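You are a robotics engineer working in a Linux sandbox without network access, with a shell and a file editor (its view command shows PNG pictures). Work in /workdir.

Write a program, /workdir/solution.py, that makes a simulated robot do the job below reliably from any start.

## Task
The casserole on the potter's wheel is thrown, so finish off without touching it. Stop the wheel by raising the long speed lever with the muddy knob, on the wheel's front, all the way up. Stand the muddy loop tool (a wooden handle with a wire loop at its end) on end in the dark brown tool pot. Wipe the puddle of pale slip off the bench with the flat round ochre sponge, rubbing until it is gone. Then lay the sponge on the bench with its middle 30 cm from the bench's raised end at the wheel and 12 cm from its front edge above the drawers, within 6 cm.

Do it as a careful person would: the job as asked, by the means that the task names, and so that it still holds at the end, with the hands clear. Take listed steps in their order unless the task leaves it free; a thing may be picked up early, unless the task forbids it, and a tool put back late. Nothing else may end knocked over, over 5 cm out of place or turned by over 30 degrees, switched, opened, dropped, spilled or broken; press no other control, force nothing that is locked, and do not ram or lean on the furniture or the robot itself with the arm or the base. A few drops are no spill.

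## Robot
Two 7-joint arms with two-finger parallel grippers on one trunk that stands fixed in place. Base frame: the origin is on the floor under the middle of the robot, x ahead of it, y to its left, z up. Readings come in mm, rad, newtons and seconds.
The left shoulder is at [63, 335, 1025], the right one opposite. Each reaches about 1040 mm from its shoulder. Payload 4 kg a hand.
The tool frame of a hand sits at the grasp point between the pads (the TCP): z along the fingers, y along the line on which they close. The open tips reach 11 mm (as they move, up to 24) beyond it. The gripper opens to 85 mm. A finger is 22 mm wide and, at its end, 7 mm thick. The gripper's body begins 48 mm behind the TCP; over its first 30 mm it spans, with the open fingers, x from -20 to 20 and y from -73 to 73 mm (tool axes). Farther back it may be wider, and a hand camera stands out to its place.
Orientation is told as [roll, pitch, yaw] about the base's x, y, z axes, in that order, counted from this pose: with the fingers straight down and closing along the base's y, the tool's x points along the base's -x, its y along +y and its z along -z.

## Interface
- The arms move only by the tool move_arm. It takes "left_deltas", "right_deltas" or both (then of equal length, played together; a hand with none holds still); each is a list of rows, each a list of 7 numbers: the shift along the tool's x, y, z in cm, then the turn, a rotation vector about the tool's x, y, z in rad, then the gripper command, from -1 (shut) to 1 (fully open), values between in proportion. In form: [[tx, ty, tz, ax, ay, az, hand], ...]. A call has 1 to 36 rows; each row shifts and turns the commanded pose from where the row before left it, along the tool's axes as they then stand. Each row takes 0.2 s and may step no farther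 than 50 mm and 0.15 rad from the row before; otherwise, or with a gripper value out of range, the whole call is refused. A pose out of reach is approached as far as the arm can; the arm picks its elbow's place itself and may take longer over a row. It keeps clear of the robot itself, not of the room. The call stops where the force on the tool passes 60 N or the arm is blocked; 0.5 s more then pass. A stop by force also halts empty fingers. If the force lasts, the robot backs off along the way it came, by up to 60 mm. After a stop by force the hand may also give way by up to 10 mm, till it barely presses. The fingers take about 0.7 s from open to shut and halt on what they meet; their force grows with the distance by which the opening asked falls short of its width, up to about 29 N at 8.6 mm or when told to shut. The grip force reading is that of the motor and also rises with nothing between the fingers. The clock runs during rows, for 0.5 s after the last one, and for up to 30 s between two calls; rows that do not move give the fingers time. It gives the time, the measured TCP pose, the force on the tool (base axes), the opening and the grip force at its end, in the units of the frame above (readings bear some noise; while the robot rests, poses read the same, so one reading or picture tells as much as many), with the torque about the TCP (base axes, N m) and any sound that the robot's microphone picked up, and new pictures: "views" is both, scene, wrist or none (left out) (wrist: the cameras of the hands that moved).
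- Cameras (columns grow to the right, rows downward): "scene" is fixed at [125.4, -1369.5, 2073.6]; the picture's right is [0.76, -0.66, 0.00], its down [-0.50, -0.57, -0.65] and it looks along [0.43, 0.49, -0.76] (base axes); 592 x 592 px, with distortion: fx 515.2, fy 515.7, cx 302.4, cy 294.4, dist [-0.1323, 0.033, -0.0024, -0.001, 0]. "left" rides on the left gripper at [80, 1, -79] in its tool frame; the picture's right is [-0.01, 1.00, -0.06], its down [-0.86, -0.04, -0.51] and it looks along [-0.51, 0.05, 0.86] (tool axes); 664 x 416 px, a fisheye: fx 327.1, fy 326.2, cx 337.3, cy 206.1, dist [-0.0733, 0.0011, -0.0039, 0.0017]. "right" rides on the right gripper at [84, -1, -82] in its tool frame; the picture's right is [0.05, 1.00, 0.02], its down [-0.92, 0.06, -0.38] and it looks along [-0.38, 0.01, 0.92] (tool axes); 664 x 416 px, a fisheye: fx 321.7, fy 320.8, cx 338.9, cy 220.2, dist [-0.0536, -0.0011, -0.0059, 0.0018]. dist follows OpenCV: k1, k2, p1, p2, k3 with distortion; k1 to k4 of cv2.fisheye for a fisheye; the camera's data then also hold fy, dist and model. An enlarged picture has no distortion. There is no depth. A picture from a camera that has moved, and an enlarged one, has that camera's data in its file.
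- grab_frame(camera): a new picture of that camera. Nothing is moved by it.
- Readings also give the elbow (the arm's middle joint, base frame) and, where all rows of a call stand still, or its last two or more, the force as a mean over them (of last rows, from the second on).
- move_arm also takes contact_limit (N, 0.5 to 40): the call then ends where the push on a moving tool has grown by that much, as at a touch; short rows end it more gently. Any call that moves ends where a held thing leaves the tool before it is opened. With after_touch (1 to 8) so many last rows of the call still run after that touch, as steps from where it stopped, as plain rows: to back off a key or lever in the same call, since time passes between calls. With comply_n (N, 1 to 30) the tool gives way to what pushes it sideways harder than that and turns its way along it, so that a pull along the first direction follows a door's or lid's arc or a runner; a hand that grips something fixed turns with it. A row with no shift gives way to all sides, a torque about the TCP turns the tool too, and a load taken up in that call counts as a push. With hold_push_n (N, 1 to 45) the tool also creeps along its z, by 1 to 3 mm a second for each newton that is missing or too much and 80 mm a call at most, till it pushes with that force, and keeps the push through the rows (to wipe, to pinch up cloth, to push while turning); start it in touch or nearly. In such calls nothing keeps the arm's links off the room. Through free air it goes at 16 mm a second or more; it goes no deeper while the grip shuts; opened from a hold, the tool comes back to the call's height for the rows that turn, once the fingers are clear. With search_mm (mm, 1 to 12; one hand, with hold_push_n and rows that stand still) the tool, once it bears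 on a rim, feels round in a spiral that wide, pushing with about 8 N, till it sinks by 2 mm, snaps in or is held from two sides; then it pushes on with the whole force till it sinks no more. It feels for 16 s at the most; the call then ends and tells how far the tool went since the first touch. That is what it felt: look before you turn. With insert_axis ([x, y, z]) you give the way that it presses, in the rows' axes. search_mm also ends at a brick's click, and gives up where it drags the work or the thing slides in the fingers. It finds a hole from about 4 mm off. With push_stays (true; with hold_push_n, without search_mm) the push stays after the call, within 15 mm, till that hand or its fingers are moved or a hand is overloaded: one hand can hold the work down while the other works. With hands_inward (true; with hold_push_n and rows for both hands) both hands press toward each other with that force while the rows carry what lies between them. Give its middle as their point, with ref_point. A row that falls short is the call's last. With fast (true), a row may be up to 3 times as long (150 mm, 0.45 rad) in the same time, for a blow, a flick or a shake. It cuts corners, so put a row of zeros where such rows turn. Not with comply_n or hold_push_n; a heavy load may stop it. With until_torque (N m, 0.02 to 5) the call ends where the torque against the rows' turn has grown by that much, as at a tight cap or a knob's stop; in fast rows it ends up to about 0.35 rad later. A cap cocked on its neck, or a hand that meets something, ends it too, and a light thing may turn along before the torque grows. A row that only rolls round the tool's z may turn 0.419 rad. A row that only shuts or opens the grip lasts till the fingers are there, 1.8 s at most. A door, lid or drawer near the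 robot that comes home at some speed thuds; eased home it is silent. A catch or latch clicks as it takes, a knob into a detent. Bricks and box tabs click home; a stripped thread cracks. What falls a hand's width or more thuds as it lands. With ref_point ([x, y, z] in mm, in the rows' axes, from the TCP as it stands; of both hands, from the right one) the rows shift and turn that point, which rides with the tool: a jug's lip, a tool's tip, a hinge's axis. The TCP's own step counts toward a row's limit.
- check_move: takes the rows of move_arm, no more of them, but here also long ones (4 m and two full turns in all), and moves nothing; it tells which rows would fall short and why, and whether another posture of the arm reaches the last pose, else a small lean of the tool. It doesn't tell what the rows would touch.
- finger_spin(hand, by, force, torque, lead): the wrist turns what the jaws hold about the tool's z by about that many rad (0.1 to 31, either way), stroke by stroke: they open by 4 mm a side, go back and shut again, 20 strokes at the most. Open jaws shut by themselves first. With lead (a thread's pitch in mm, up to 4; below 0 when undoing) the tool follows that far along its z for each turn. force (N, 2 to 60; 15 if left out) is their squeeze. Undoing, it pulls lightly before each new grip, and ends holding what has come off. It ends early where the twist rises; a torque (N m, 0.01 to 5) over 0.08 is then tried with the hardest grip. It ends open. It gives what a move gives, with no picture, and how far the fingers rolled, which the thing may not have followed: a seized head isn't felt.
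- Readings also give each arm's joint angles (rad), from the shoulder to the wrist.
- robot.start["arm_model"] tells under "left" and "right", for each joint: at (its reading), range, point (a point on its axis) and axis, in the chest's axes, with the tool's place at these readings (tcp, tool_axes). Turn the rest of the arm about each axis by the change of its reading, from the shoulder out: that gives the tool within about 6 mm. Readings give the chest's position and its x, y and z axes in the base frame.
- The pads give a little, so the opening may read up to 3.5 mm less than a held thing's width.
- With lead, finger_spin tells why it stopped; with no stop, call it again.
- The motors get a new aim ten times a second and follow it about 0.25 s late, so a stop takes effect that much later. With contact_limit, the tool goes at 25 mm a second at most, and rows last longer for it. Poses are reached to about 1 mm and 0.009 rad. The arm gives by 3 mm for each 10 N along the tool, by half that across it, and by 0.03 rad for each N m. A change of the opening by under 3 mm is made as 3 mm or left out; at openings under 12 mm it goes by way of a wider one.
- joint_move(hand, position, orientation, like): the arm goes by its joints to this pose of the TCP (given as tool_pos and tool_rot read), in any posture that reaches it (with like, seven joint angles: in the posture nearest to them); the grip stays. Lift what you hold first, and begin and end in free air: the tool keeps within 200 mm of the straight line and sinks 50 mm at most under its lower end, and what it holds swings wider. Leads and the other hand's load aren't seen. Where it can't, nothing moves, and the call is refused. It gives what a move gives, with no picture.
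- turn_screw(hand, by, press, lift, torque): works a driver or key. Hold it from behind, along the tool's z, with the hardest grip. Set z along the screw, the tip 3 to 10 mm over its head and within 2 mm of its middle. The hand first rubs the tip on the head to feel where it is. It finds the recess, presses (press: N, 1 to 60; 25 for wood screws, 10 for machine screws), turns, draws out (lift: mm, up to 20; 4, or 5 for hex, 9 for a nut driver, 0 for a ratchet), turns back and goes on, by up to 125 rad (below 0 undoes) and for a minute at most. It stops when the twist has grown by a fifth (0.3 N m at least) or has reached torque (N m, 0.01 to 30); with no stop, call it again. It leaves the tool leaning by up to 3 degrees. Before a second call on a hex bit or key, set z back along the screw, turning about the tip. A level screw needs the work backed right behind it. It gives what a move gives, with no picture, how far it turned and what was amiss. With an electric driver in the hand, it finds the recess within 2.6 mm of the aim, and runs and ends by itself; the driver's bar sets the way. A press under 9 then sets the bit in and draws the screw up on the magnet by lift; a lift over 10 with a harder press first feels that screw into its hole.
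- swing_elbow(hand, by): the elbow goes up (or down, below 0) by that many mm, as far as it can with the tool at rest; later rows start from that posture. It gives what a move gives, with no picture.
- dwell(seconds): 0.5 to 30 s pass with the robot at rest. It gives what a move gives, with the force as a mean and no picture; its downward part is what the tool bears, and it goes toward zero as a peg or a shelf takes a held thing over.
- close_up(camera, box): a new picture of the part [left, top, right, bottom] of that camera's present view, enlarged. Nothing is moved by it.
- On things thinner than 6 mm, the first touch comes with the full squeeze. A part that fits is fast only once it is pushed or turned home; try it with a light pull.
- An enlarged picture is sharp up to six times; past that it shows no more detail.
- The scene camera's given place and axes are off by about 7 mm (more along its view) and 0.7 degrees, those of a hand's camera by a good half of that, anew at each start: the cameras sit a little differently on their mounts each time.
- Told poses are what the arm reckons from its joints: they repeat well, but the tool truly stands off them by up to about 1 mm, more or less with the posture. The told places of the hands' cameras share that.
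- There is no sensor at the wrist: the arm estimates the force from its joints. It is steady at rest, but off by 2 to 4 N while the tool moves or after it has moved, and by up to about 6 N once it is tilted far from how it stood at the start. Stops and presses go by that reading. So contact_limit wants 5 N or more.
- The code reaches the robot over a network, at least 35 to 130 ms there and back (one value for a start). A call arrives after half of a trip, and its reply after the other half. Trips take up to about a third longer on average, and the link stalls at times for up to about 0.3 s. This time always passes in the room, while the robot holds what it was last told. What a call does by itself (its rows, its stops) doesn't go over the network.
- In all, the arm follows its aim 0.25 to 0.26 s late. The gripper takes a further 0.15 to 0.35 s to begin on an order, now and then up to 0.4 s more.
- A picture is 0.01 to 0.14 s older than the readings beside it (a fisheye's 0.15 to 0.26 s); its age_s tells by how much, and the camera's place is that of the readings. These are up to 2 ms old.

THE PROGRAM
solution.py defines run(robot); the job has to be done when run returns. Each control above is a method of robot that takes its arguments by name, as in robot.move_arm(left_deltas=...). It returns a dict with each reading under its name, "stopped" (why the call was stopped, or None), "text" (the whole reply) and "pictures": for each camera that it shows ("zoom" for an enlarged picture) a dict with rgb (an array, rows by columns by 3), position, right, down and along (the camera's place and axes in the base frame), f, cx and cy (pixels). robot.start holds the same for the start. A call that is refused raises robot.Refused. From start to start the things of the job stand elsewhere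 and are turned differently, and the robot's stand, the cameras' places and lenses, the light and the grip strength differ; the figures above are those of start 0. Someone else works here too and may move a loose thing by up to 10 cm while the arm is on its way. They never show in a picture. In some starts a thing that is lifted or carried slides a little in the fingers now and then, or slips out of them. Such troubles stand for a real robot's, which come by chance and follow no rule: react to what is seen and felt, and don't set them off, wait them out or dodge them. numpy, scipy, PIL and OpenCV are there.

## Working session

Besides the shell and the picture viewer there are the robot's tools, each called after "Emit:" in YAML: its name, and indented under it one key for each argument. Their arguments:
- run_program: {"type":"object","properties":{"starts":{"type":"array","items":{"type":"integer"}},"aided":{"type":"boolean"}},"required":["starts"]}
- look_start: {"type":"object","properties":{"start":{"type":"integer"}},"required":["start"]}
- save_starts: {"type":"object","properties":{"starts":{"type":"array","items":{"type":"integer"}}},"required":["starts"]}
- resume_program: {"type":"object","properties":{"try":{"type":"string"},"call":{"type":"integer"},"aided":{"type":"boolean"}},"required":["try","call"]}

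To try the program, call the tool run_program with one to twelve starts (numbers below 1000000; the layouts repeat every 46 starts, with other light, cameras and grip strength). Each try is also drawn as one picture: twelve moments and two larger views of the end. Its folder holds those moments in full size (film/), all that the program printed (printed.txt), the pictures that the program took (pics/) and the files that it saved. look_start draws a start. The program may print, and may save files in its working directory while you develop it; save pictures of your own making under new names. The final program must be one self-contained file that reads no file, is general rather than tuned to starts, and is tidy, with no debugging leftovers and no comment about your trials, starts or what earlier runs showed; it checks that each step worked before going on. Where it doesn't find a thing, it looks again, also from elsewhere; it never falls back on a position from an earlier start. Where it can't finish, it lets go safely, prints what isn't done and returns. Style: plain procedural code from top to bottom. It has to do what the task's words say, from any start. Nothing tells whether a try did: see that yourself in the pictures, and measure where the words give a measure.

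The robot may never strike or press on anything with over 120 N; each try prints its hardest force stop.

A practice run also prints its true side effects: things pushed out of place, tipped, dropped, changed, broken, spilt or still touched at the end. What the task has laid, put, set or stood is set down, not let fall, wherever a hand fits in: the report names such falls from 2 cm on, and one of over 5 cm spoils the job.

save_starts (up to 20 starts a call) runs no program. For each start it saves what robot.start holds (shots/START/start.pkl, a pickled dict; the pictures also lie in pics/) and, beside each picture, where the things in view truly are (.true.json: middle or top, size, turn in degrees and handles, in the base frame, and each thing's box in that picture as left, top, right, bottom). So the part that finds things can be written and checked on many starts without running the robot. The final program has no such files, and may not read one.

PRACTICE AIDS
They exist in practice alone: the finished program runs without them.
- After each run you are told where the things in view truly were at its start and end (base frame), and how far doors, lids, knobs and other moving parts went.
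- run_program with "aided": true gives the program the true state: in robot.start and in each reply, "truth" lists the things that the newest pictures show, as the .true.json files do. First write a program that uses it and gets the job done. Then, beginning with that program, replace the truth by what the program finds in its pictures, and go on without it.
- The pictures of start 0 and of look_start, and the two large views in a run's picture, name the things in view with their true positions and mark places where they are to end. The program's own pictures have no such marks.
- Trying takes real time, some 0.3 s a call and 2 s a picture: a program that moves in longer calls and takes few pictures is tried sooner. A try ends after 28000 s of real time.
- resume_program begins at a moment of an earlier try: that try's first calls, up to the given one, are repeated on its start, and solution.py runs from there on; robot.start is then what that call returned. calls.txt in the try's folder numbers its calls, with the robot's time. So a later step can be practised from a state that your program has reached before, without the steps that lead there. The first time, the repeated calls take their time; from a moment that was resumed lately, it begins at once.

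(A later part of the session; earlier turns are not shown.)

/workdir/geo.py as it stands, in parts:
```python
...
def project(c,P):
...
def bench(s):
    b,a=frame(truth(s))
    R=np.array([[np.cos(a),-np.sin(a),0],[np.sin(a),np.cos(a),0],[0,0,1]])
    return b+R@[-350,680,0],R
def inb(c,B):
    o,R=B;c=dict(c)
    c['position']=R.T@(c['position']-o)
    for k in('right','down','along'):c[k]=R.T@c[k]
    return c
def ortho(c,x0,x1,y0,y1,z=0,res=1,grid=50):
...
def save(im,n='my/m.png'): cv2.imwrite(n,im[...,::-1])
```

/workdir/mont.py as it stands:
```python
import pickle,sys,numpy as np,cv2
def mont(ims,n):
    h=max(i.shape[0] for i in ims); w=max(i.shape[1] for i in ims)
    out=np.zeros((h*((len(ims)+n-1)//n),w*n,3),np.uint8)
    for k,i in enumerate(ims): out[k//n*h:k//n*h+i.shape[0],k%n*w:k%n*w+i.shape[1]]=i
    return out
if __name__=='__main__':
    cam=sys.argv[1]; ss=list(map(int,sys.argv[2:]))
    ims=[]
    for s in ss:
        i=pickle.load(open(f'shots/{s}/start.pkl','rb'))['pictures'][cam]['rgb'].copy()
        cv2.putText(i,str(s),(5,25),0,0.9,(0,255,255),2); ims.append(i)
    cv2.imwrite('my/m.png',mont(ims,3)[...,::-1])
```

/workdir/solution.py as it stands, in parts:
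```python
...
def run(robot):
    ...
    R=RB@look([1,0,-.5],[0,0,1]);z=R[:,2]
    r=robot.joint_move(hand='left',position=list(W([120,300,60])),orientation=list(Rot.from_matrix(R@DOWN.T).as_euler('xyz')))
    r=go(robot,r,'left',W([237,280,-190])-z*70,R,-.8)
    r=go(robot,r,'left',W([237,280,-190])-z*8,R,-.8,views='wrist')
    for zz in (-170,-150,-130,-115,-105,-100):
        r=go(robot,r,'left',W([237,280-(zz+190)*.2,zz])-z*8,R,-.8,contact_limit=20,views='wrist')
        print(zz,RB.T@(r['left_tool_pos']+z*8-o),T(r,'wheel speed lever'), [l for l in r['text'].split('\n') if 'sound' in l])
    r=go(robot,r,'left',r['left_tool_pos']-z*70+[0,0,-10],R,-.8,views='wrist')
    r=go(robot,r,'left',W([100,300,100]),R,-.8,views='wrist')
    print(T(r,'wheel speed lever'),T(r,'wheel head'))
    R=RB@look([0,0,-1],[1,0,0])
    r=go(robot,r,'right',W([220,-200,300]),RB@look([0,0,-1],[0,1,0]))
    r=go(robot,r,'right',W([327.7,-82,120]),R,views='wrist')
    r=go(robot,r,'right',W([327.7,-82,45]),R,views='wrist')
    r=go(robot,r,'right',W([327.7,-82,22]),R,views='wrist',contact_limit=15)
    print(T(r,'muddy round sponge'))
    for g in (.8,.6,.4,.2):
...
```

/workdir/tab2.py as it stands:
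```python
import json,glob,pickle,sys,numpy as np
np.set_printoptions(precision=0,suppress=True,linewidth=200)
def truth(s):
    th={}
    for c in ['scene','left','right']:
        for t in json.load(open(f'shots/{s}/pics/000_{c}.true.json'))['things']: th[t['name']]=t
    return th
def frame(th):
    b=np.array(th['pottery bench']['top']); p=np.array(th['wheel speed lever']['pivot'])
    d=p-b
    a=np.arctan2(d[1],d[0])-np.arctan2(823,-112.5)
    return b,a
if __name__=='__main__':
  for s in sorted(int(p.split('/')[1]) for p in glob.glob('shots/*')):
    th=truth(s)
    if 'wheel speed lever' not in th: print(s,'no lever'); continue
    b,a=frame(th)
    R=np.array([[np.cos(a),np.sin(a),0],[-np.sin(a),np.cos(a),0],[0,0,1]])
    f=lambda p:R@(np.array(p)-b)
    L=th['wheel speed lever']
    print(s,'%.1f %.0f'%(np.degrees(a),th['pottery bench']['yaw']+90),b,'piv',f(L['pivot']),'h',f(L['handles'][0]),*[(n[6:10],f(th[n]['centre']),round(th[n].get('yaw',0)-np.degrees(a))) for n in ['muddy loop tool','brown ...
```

View /workdir/my/m.png

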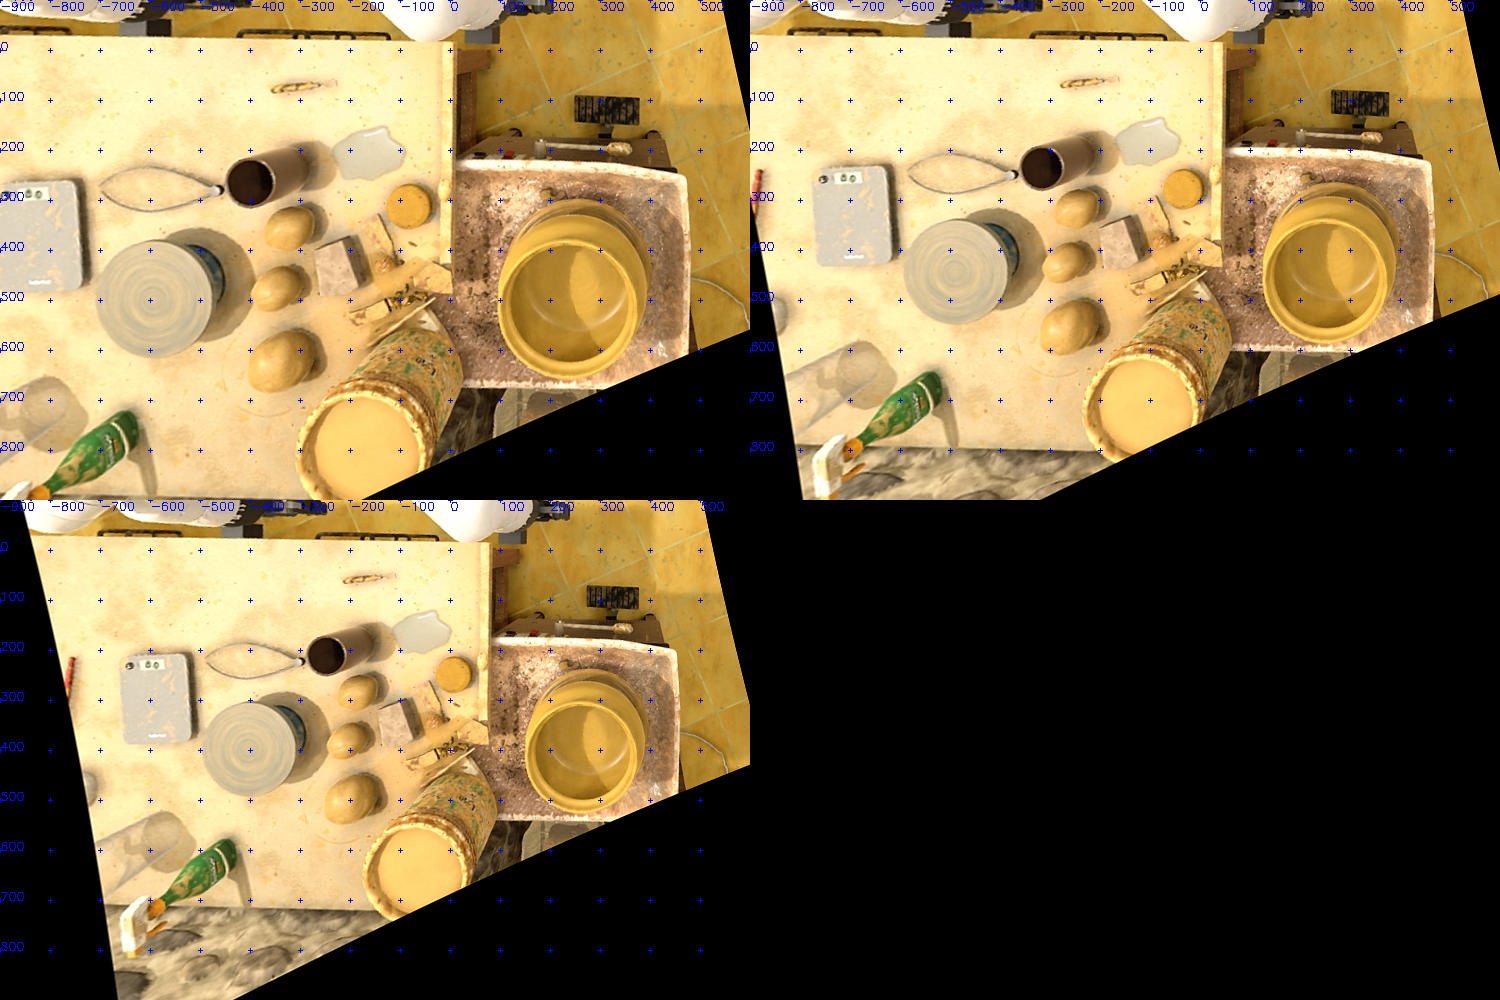

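Emit:
run_program:
  starts: [3]
  aided: true

```text
start 3: the program crashed; ended at 0 s after 1 calls; force stops 0; side effects: none; picture: runs/006_start3/film.png
truly, at the start (base frame, mm): wheel speed lever middle [639.0, 116.0, 537.0], turned to 20.0 degrees (shut 0.0, open 30.0); muddy loop tool middle [425.0, -337.0, 717.0], turned 55.0 degrees; brown tool pot middle [557.0, -479.0, 767.0], turned 59.0 degrees; muddy round sponge middle [682.0, -156.0, 721.0]; pottery bench top [641.0, -754.0, 710.0], turned -96.0 degrees
truly, at the end (base frame, mm): wheel speed lever middle [639.0, 116.0, 537.0], turned to 20.0 degrees (shut 0.0, open 30.0); muddy loop tool middle [425.0, -337.0, 717.0], turned 55.0 degrees; brown tool pot middle [557.0, -479.0, 767.0], turned 59.0 degrees; muddy round sponge middle [682.0, -156.0, 721.0]; pottery bench top [641.0, -754.0, 710.0], turned -96.0 degrees
truly, parts that move: wheel speed lever turns from 0 (shut) to 30 (open) degrees: 20 at the start, 20 to 20 on the way, 20 at the end
Traceback (most recent call last):
  File "solution.py", line 28, in run
    r=robot.joint_move(hand='left',position=list(W([120,300,60])),orientation=list(Rot.from_matrix(R@DOWN.T).as_euler('xyz')))
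Refused: it found no way there; nothing moved
```

```bash
cd /workdir; sed -i 's/W(\[120,300,60\])/W([130,300,-20])/; s/W(\[100,300,100\]),R/W([100,300,100]),RB@look([1,0,-1.5],[0,0,1])/' solution.py
```

```text
(no output)
```

Emit:
run_program:
  starts: [7]
  aided: true

```text
start 7: the program ran to its end; ended at 50 s after 24 calls; force stops 0; side effects: sponge is still touched; picture: runs/007_start7/film.png
truly, at the start (base frame, mm): wheel speed lever middle [703.0, 174.0, 535.0], turned to 20.0 degrees (shut 0.0, open 30.0); muddy loop tool middle [439.0, -316.0, 716.0], turned -120.0 degrees; brown tool pot middle [610.0, -345.0, 766.0], turned 69.0 degrees; muddy round sponge middle [750.0, -98.0, 720.0]; pottery bench top [718.0, -696.0, 708.0], turned -95.0 degrees; middle-sized clay ball middle [773.0, -329.0, 739.0]
truly, at the end (base frame, mm): wheel speed lever middle [703.0, 169.0, 549.0], turned to -0.0 degrees (shut 0.0, open 30.0); muddy loop tool middle [439.0, -316.0, 716.0], turned -120.0 degrees; brown tool pot middle [610.0, -345.0, 766.0], turned 69.0 degrees; muddy round sponge middle [584.0, -170.0, 859.0]; pottery bench top [718.0, -696.0, 708.0], turned -95.0 degrees; wet clay dab middle [723.0, -25.0, 721.0]; pointed wooden rib middle [804.0, -167.0, 711.0], turned -95.0 degrees; middle-sized clay ball middle [773.0, -329.0, 739.0]; dry clay scrap middle [808.0, -91.0, 710.0], turned -78.0 degrees; dry clay crumb middle [772.0, 190.0, 630.0], turned -95.0 degrees; dry clay crumb middle [769.0, 160.0, 636.0], turned -75.0 degrees; small clay lump middle [861.0, -152.0, 722.0]; plaster block middle [859.0, -238.0, 725.0], turned -100.0 degrees; dry clay scrap middle [861.0, -127.0, 714.0], turned -122.0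 degrees; dry clay crumb middle [777.0, 73.0, 630.0], turned -85.0 degrees; dry clay scrap middle [914.0, -119.0, 715.0], turned 4.0 degrees
truly, parts that move: wheel speed lever turns from 0 (shut) to 30 (open) degrees: 20 at the start, -0 to 20 on the way, -0 at the end; wheel power switch turns from 0 (shut) to 24 (open) degrees: 24 at the start, 24 to 24 on the way, 24 at the end; wheel head turns from 0 (shut) to 360 (open) degrees: 15390.9 at the start, 15390.9 to 19119.3 on the way, 19119.3 at the end; wheel reverse switch turns from 0 (shut) to 24 (open) degrees: -0 at the start, -0 to -0 on the way, -0 at the end
heel speed lever', 'centre': [703.0, 169.0, 549.0], 'handles': [[694.0, 292.0, 626.0]], 'moves': 'turns', 'axis': [-1.0, 0.09, 0.0], 'pivot': [680.0, 134.0, 527.0], 'now': -0.0, 'shut_open': [0.0, 30.0]}, {'name': 'muddy loop tool', 'centre': [439.0, -316.0, 716.0], 'size': [132.0, 23.0, 16.0], 'yaw': -120.0, 'tilt': 1, 'foot_top_z': [707.0, 725.0]}, {'name': 'brown tool pot', 'centre': [610.0, -345.0, 766.0], 'size': [96.0, 96.0, 115.0], 'yaw': 69.0, 'tilt': 0, 'foot_top_z': [708.0, 823.0]}, {'name': 'muddy round sponge', 'centre': [584.0, -169.0, 859.0], 'corners': [[611.0, -201.0, 860.0], [621.0, -148.0, 861.0], [556.0, -137.0, 858.0], [544.0, -187.0, 853.0]], 'top_z': 875.0}, {'name': 'pottery bench', 'top': [718.0, -696.0, 708.0], 'size': [840.0, 600.0], 'yaw': -95.0}, {'name': 'wet clay dab', 'centre': [723.0, -25.0, 721.0], 'corners': [[741.0, -22.0, 719.0], [705.0, -15.0, 720.0], [705.0, -32.0, 719.0], [739.0, -35.0, 719.0]], 'top_z': 728.0}, {'name': 'pointed wooden rib', 'centre': [804.0, -167.0, 711.0], 'size': [64.0, 85.0, 6.0], 'yaw': -95.0, 'tilt': 0, 'foot_top_z': [708.0, 714.0]}, {'name': 'middle-sized clay ball', 'centre': [773.0, -329.0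, 739.0], 'corners': [[799.0, -364.0, 721.0], [802.0, -301.0, 744.0], [742.0, -294.0, 743.0], [751.0, -366.0, 714.0]], 'top_z': 779.0}, {'name': 'dry clay scrap', 'centre': [808.0, -91.0, 710.0], 'size': [20.0, 6.0, 4.0], 'yaw': -78.0, 'tilt': 0, 'foot_top_z': [708.0, 712.0]}, {'name': 'dry clay crumb', 'centre': [772.0, 190.0, 630.0], 'size': [24.0, 20.0, 8.0], 'yaw': -95.0, 'tilt': 0, 'foot_top_z': [626.0, 634.0]}, {'name': 'dry clay crumb', 'centre': [769.0, 160.0, 636.0], 'size': [30.0, 26.0, 19.0], 'yaw': -75.0, 'tilt': 0, 'foot_top_z': [626.0, 645.0]}, {'name': 'small clay lump', 'centre': [861.0, -152.0, 722.0], 'corners': [[874.0, -164.0, 719.0], [865.0, -134.0, 724.0], [849.0, -141.0, 718.0], [858.0, -169.0, 722.0]], 'top_z': 736.0}, {'name': 'plaster block', 'centre': [859.0, -238.0, 725.0], 'size': [94.0, 113.0, 34.0], 'yaw': -100.0, 'tilt': 0, 'foot_top_z': [708.0, 742.0]}, {'name': 'dry clay scrap', 'centre': [861.0, -127.0, 714.0], 'size': [13.0, 8.0, 11.0], 'yaw': -122.0, 'tilt': 0, 'foot_top_z': [708.0, 719.0]}, {'name': 'dry clay crumb', 'centre': [777.0, 73.0, 630.0], 'size': [15.0, 10.0, 7.0], 'yaw': -85.0, 'tilt': 0, 'foot_top_z': [626.0, 633.0]}, {'name': 'dry clay scrap', 'centre': [914.0, -119.0, 715.0], 'size': [20.0, 8.0, 13.0], 'yaw': 4.0, 'tilt': 0, 'foot_top_z': [708.0, 721.0]}]
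```

```bash
cd /workdir; grep -v '^left_\|^chest' runs/007_start7/printed.txt | cut -c1-330 | sed "s/'name': //; s/'moves.*'now'/now/"; ls runs/007_start7/pics/*.png | xargs -n1 basename | tr '\n' ' '; cat > pm.py <<'E'
import sys,glob,cv2,os
from mont import mont
d=sys.argv[1]; sc=float(sys.argv[2]); n=int(sys.argv[3])
fs=[f for p in sys.argv[4:] for f in sorted(glob.glob(f'runs/{d}*/pics/{p}*.png'))]
ims=[]
for f in fs:
    i=cv2.resize(cv2.imread(f),None,fx=sc,fy=sc,interpolation=cv2.INTER_AREA); cv2.putText(i,os.path.basename(f)[:-4],(3,15),0,.5,(255,255,0)); ims.append(i)
cv2.imwrite('my/m.png',mont(ims,n))
E
python pm.py 007 .6 4 '00[1-9]' '0[1-9]'
```

```text
None [630.7, 275.5, 548.8] [-0.37, 1.815, -0.468, 1.841, 0.246, -1.433, 0.646] [-1.2, 2.8, -1.2] 8.8 0.1
None [683.5, 270.7, 521.1] [-0.332, 1.829, -0.48, 1.635, 0.237, -1.255, 0.595] [-1.5, 1.5, 0.0] 8.8 0.1
None [683.0, 267.8, 539.1] [-0.333, 1.794, -0.501, 1.684, 0.206, -1.265, 0.632] [-2.3, 3.9, -9.0] 8.5 0.1
-170 [ 235.57468361  276.74111709 -172.47770876] [{'wheel speed lever', 'centre': [703.0, 174.0, 535.0], 'handles': [[697.0, 316.0, 566.0]], now: 20.0, 'shut_open': [0.0, 30.0]}] []
None [682.7, 262.2, 560.6] [-0.328, 1.754, -0.513, 1.738, 0.183, -1.29, 0.644] [-5.8, 3.7, -11.1] 8.5 0.1
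-150 [ 235.77978845  271.13683909 -150.97770876] [{'wheel speed lever', 'centre': [703.0, 172.0, 543.0], 'handles': [[696.0, 307.0, 598.0]], now: 9.7, 'shut_open': [0.0, 30.0]}] []
None [682.4, 258.1, 580.7] [-0.325, 1.71, -0.531, 1.787, 0.15, -1.295, 0.651] [-4.5, 2.3, -10.7] 8.8 0.3
-130 [ 235.84992331  267.02647644 -130.87770876] [{'wheel speed lever', 'centre': [703.0, 169.0, 549.0], 'handles': [[695.0, 293.0, 625.0]], now: 0.4, 'shut_open': [0.0, 30.0]}] []
None [680.0, 260.2, 585.2] [-0.321, 1.686, -0.532, 1.81, 0.117, -1.29, 0.663] [-3.1, 6.5, -27.9] 8.5 0.0
-115 [ 233.27070077  268.90200598 -126.37770876] [{'wheel speed lever', 'centre': [703.0, 169.0, 549.0], 'handles': [[694.0, 292.0, 626.0]], now: -0.0, 'shut_open': [0.0, 30.0]}] []
stopped in row 1 (left hand): the arm was blocked (hand on something outside); the commanded pose is now the measured one [673.1, 260.6, 591.8] [-0.321, 1.67, -0.553, 1.845, 0.07, -1.306, 0.674] [-3.2, 3.8, -4.9] 9.5 0.1
-105 [ 226.36269811  268.67952152 -119.77770876] [{'wheel speed lever', 'centre': [703.0, 169.0, 549.0], 'handles': [[694.0, 292.0, 626.0]], now: -0.0, 'shut_open': [0.0, 30.0]}] []
stopped in row 1 (left hand): the force on the tool changed by as much as was asked; the commanded pose now lies on the row's line, as far along as the tool got [673.0, 261.1, 592.1] [-0.319, 1.665, -0.543, 1.847, 0.077, -1.3, 0.663] [-1.5, 3.8, -5.6] 9.5 0.0
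-100 [ 226.21811376  269.16849531 -119.47770876] [{'wheel speed lever', 'centre': [703.0, 169.0, 549.0], 'handles': [[694.0, 292.0, 626.0]], now: -0.0, 'shut_open': [0.0, 30.0]}] []
None [610.3, 264.8, 612.2] [-0.351, 1.705, -0.496, 2.044, 0.176, -1.541, 0.665] [-1.1, 2.9, -1.0] 8.8 0.2
None [557.0, 302.1, 807.6] [-0.447, 0.747, -0.672, 2.246, -0.794, -0.504, 0.99] [-1.8, 0.5, -0.9] 8.8 0.1
[{'wheel speed lever', 'centre': [703.0, 169.0, 549.0], 'handles': [[694.0, 292.0, 626.0]], now: -0.0, 'shut_open': [0.0, 30.0]}] [{'name': 'wheel head', 'centre': [921.0, 220.0, 664.0], 'moves': 'turns', 'axis': [0.0, 0.0, 1.0], 'pivot': [921
None [631.9, -206.3, 1007.8] [0.049, 0.737, -0.391, 0.946, 0.265, 1.501, 1.115] [-2.9, 1.2, 1.7] 85.3 0.0
None [748.7, -96.9, 829.9] [0.321, 1.407, -0.065, 0.021, 0.058, 1.71, -0.408] [-0.1, 1.2, 2.2] 85.3 0.2
None [749.6, -98.6, 752.0] [0.319, 1.405, -0.037, 0.271, 0.038, 1.466, -0.422] [-2.0, 1.3, 0.9] 85.3 0.0
None [749.4, -98.7, 729.4] [0.318, 1.428, -0.037, 0.291, 0.038, 1.422, -0.422] [-1.1, 1.5, 0.9] 85.3 0.8
[{'muddy round sponge', 'centre': [750.0, -97.0, 720.0], 'corners': [[787.0, -75.0, 720.0], [727.0, -60.0, 720.0], [710.0, -114.0, 714.0], [766.0, -137.0, 714.0]], 'top_z': 734.0}]
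None [749.4, -98.1, 732.4] [0.319, 1.426, -0.037, 0.288, 0.038, 1.429, -0.422] [-1.4, 1.9, 1.2] 76.2 2.0
[{'muddy round sponge', 'centre': [750.0, -97.0, 720.0], 'corners': [[778.0, -130.0, 717.0], [783.0, -70.0, 716.0], [717.0, -69.0, 721.0], [716.0, -125.0, 717.0]], 'top_z': 734.0}]
None [749.5, -98.2, 732.6] [0.318, 1.422, -0.038, 0.295, 0.037, 1.424, -0.415] [-1.0, 2.7, 2.7] 67.7 4.3
[{'muddy round sponge', 'centre': [750.0, -97.0, 720.0], 'corners': [[783.0, -125.0, 721.0], [787.0, -75.0, 720.0], [717.0, -69.0, 720.0], [713.0, -119.0, 721.0]], 'top_z': 734.0}]
None [750.3, -98.5, 733.5] [0.316, 1.421, -0.04, 0.295, 0.037, 1.422, -0.412] [-1.7, 4.1, 5.2] 60.5 6.2
[{'muddy round sponge', 'centre': [750.0, -97.0, 720.0], 'corners': [[784.0, -125.0, 721.0], [788.0, -75.0, 720.0], [717.0, -69.0, 720.0], [713.0, -119.0, 721.0]], 'top_z': 734.0}]
None [750.6, -97.2, 733.9] [0.318, 1.438, -0.038, 0.255, 0.033, 1.45, -0.419] [-1.4, 3.4, 6.9] 53.0 8.2
[{'muddy round sponge', 'centre': [751.0, -96.0, 720.0], 'corners': [[784.0, -123.0, 721.0], [788.0, -74.0, 720.0], [718.0, -68.0, 720.0], [714.0, -117.0, 721.0]], 'top_z': 735.0}]
None [747.7, -99.6, 783.7] [0.319, 1.372, -0.035, 0.246, 0.037, 1.525, -0.422] [-2.0, 1.5, 0.3] 53.0 5.2
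[{'muddy round sponge', 'centre': [748.0, -99.0, 766.0], 'corners': [[781.0, -126.0, 768.0], [785.0, -77.0, 765.0], [716.0, -71.0, 765.0], [711.0, -120.0, 769.0]], 'top_z': 781.0}]
None [645.0, -177.9, 753.3] [0.229, 1.002, -0.051, 1.215, 0.056, 0.929, -0.384] [-2.6, 0.5, 0.2] 52.7 3.6
stopped in row 1 (right hand): the force on the tool changed by as much as was asked; the commanded pose now lies on the row's line, as far along as the tool got [645.8, -175.8, 738.1] [0.229, 1.025, -0.052, 1.223, 0.056, 0.89, -0.375] [-0.2, 2.9, 3.1] 52.7 6.8
[{'muddy round sponge', 'centre': [646.0, -175.0, 719.0], 'corners': [[679.0, -202.0, 721.0], [683.0, -153.0, 720.0], [613.0, -147.0, 720.0], [609.0, -196.0, 721.0]], 'top_z': 734.0}] time_s: 45.1
right_tool_pos: [645.8, -175.8, 738.1]
right_tool_rot: [-0.004, 0.004, 3.058]
right_contact_force: [-0.2, 2.9, 3.1]
right_moment: [-0.12, -0.04, -0.18]
right_gripper_width: 52.7
right_gripper_force: 6.8
right_joint angles: [0.229, 1.025, -0.052, 1.223, 0.056, 0.89, -0.375]
right_elbow: [411.1, -254.1, 1244.1]
right joints allow a turn about the tool's z of: [3.316, -4.014]
stops so far: 1
stopped in row 1 (right hand): the force on the tool changed by as much as was asked; the commanded pose now lies on the row's line, as far along as the tool got
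[{'muddy round sponge', 'centre': [649.0, -141.0, 722.0], 'corners': [[682.0, -168.0, 722.0], [686.0, -121.0, 722.0], [616.0, -115.0, 722.0], [612.0, -162.0, 722.0]], 'top_z': 741.0}] time_s: 48.1
right_tool_pos: [648.8, -140.5, 732.2]
right_tool_rot: [0.012, 0.003, 3.053]
right_contact_force: [-1.7, -2.4, 5.3]
right_moment: [-0.24, -0.2, -0.2]
right_gripper_width: 52.7
right_gripper_force: 6.2
right_joint angles: [0.3, 1.063, -0.033, 1.15, 0.051, 0.93, -0.436]
right_elbow: [412.9, -226.8, 1230.1]
right joints allow a turn about the tool's z of: [3.142, -4.014]
stops so far: 1
None [583.4, -170.5, 885.6] [0.255, 0.703, -0.058, 1.37, 0.033, 1.07, -0.401] [-2.4, 1.9, -0.8] 52.4 4.2
[{'wheel speed lever', 'centre': [703.0, 169.0, 549.0], 'handles': [[694.0, 292.0, 626.0]], now: -0.0, 'shut_open': [0.0, 30.0]}, {'name': 'muddy loop tool', 'centre': [439.0, -316.0, 716.0], 'size': [132.0, 23.0, 16.0], 'yaw': -120.0, 'tilt':
000_left.png 000_right.png 000_scene.png 004_left.png 005_left.png 006_left.png 008_left.png 009_left.png 010_left.png 011_left.png 013_left.png 014_left.png 017_right.png 018_right.png 019_right.png 021_right.png 022_right.png 023_right.png 024_right.png 026_right.png 027_right.png 028_right.png 030_right.png 031_right.png 031_scene.png 
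```

View /workdir/my/m.png

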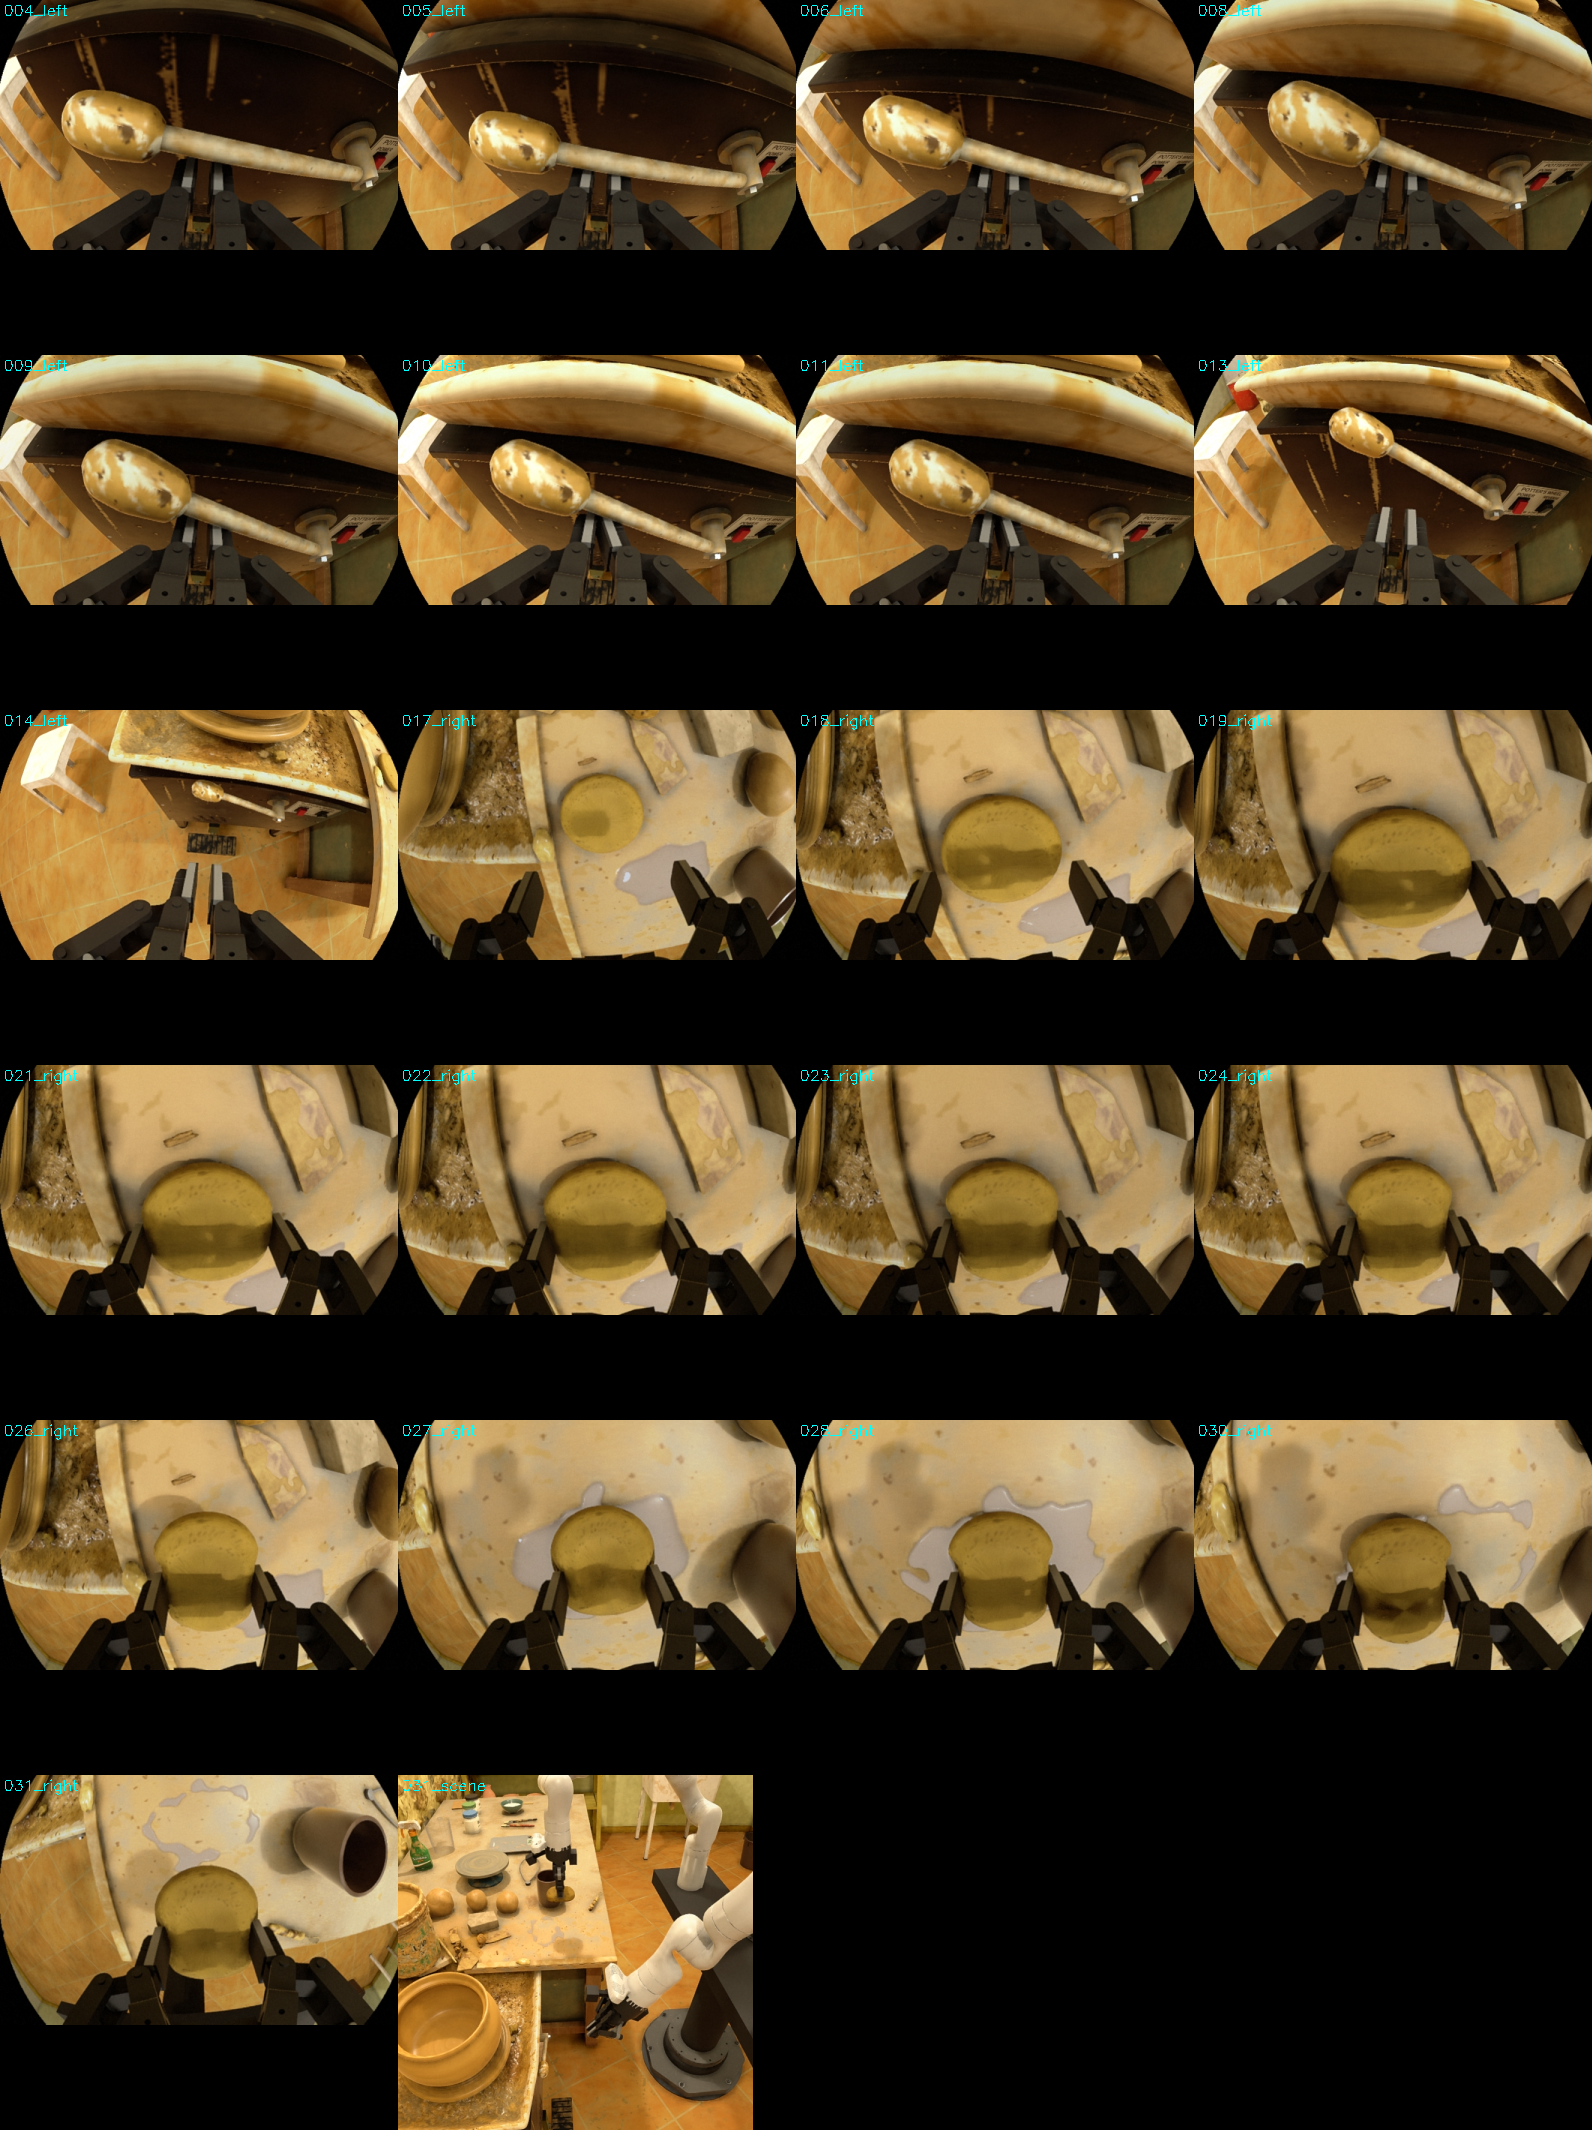

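```bash
cd /workdir; ls -l --time-style=full-iso solution.py runs/007_start7/ runs/007_start7/pics/*.png runs/006_start3 runs/005_start7 runs/004_start1| awk '{print $7,$9}'; cat runs/007_start7/calls.txt | tr '\n' ';'
```

```text
00:00:00.000000000 runs/007_start7/pics/000_left.png
00:00:00.000000000 runs/007_start7/pics/000_right.png
00:00:00.000000000 runs/007_start7/pics/000_scene.png
00:00:00.000000000 runs/007_start7/pics/004_left.png
00:00:00.000000000 runs/007_start7/pics/005_left.png
00:00:00.000000000 runs/007_start7/pics/006_left.png
00:00:00.000000000 runs/007_start7/pics/008_left.png
00:00:00.000000000 runs/007_start7/pics/009_left.png
00:00:00.000000000 runs/007_start7/pics/010_left.png
00:00:00.000000000 runs/007_start7/pics/011_left.png
00:00:00.000000000 runs/007_start7/pics/013_left.png
00:00:00.000000000 runs/007_start7/pics/014_left.png
00:00:00.000000000 runs/007_start7/pics/017_right.png
00:00:00.000000000 runs/007_start7/pics/018_right.png
00:00:00.000000000 runs/007_start7/pics/019_right.png
00:00:00.000000000 runs/007_start7/pics/021_right.png
00:00:00.000000000 runs/007_start7/pics/022_right.png
00:00:00.000000000 runs/007_start7/pics/023_right.png
00:00:00.000000000 runs/007_start7/pics/024_right.png
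00:00:00.000000000 runs/007_start7/pics/026_right.png
00:00:00.000000000 runs/007_start7/pics/027_right.png
00:00:00.000000000 runs/007_start7/pics/028_right.png
00:00:00.000000000 runs/007_start7/pics/030_right.png
00:00:00.000000000 runs/007_start7/pics/031_right.png
00:00:00.000000000 runs/007_start7/pics/031_scene.png
01:08:01.360884704 solution.py
 
 
 
00:00:00.000000000 calls.txt
00:53:33.312405970 film
00:00:00.000000000 film.png
00:53:07.254660216 pics
00:53:07.272405018 printed.txt
00:51:24.197812519 solution.py
00:53:07.276787255 views.pkl
 
 
 
00:00:00.000000000 calls.txt
01:03:31.936427849 film
00:00:00.000000000 film.png
01:02:55.842945154 pics
01:02:55.852426531 printed.txt
00:56:28.769100895 solution.py
00:59:58.976420066 views.pkl
01:02:55.855735233 views2.pkl
 
 
 
01:07:48.464437225 film
00:00:00.000000000 film.png
01:07:19.580140104 pics
01:07:20.413990844 printed.txt
01:07:19.091714093 solution.py
 
 
 
00:00:00.000000000 calls.txt
01:14:09.356451147 film
00:00:00.000000000 film.png
01:13:29.119081218 pics
01:13:29.148449677 printed.txt
01:09:10.702209630 solution.py
1 9.5 s joint_move;2 10.9 s move_arm;3 11.9 s move_arm;4 13.3 s move_arm;5 14.8 s move_arm;6 16.2 s move_arm;7 17.5 s move_arm;8 19.5 s move_arm;9 21.2 s move_arm;10 22.9 s move_arm;11 25.6 s move_arm;12 28.8 s move_arm;13 32.1 s move_arm;14 33.1 s move_arm;15 34.7 s move_arm;16 36.0 s move_arm;17 37.4 s move_arm;18 38.7 s move_arm;19 39.9 s move_arm;20 41.4 s move_arm;21 43.3 s move_arm;22 45.1 s move_arm;23 48.1 s move_arm;24 49.7 s move_arm;
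```

```bash
cd /workdir; python -c "
from geo import *
ims=[]
for s in range(34):
    P=pickle.load(open(f'shots/{s}/start.pkl','rb'))['pictures']
    B=bench(s)
    c=min([inb(P[k],B) for k in('left','right')],key=lambda c:np.linalg.norm((project(c,[225,-170,0])-[335,190])*[1,1.3]))
    i=ortho(c,0,420,-400,20,0,1.4,100);cv2.putText(i,str(s),(140,25),0,.7,(255,0,0),2);ims.append(i)
save(mont(ims,6))
"
```

```text
(no output)
```

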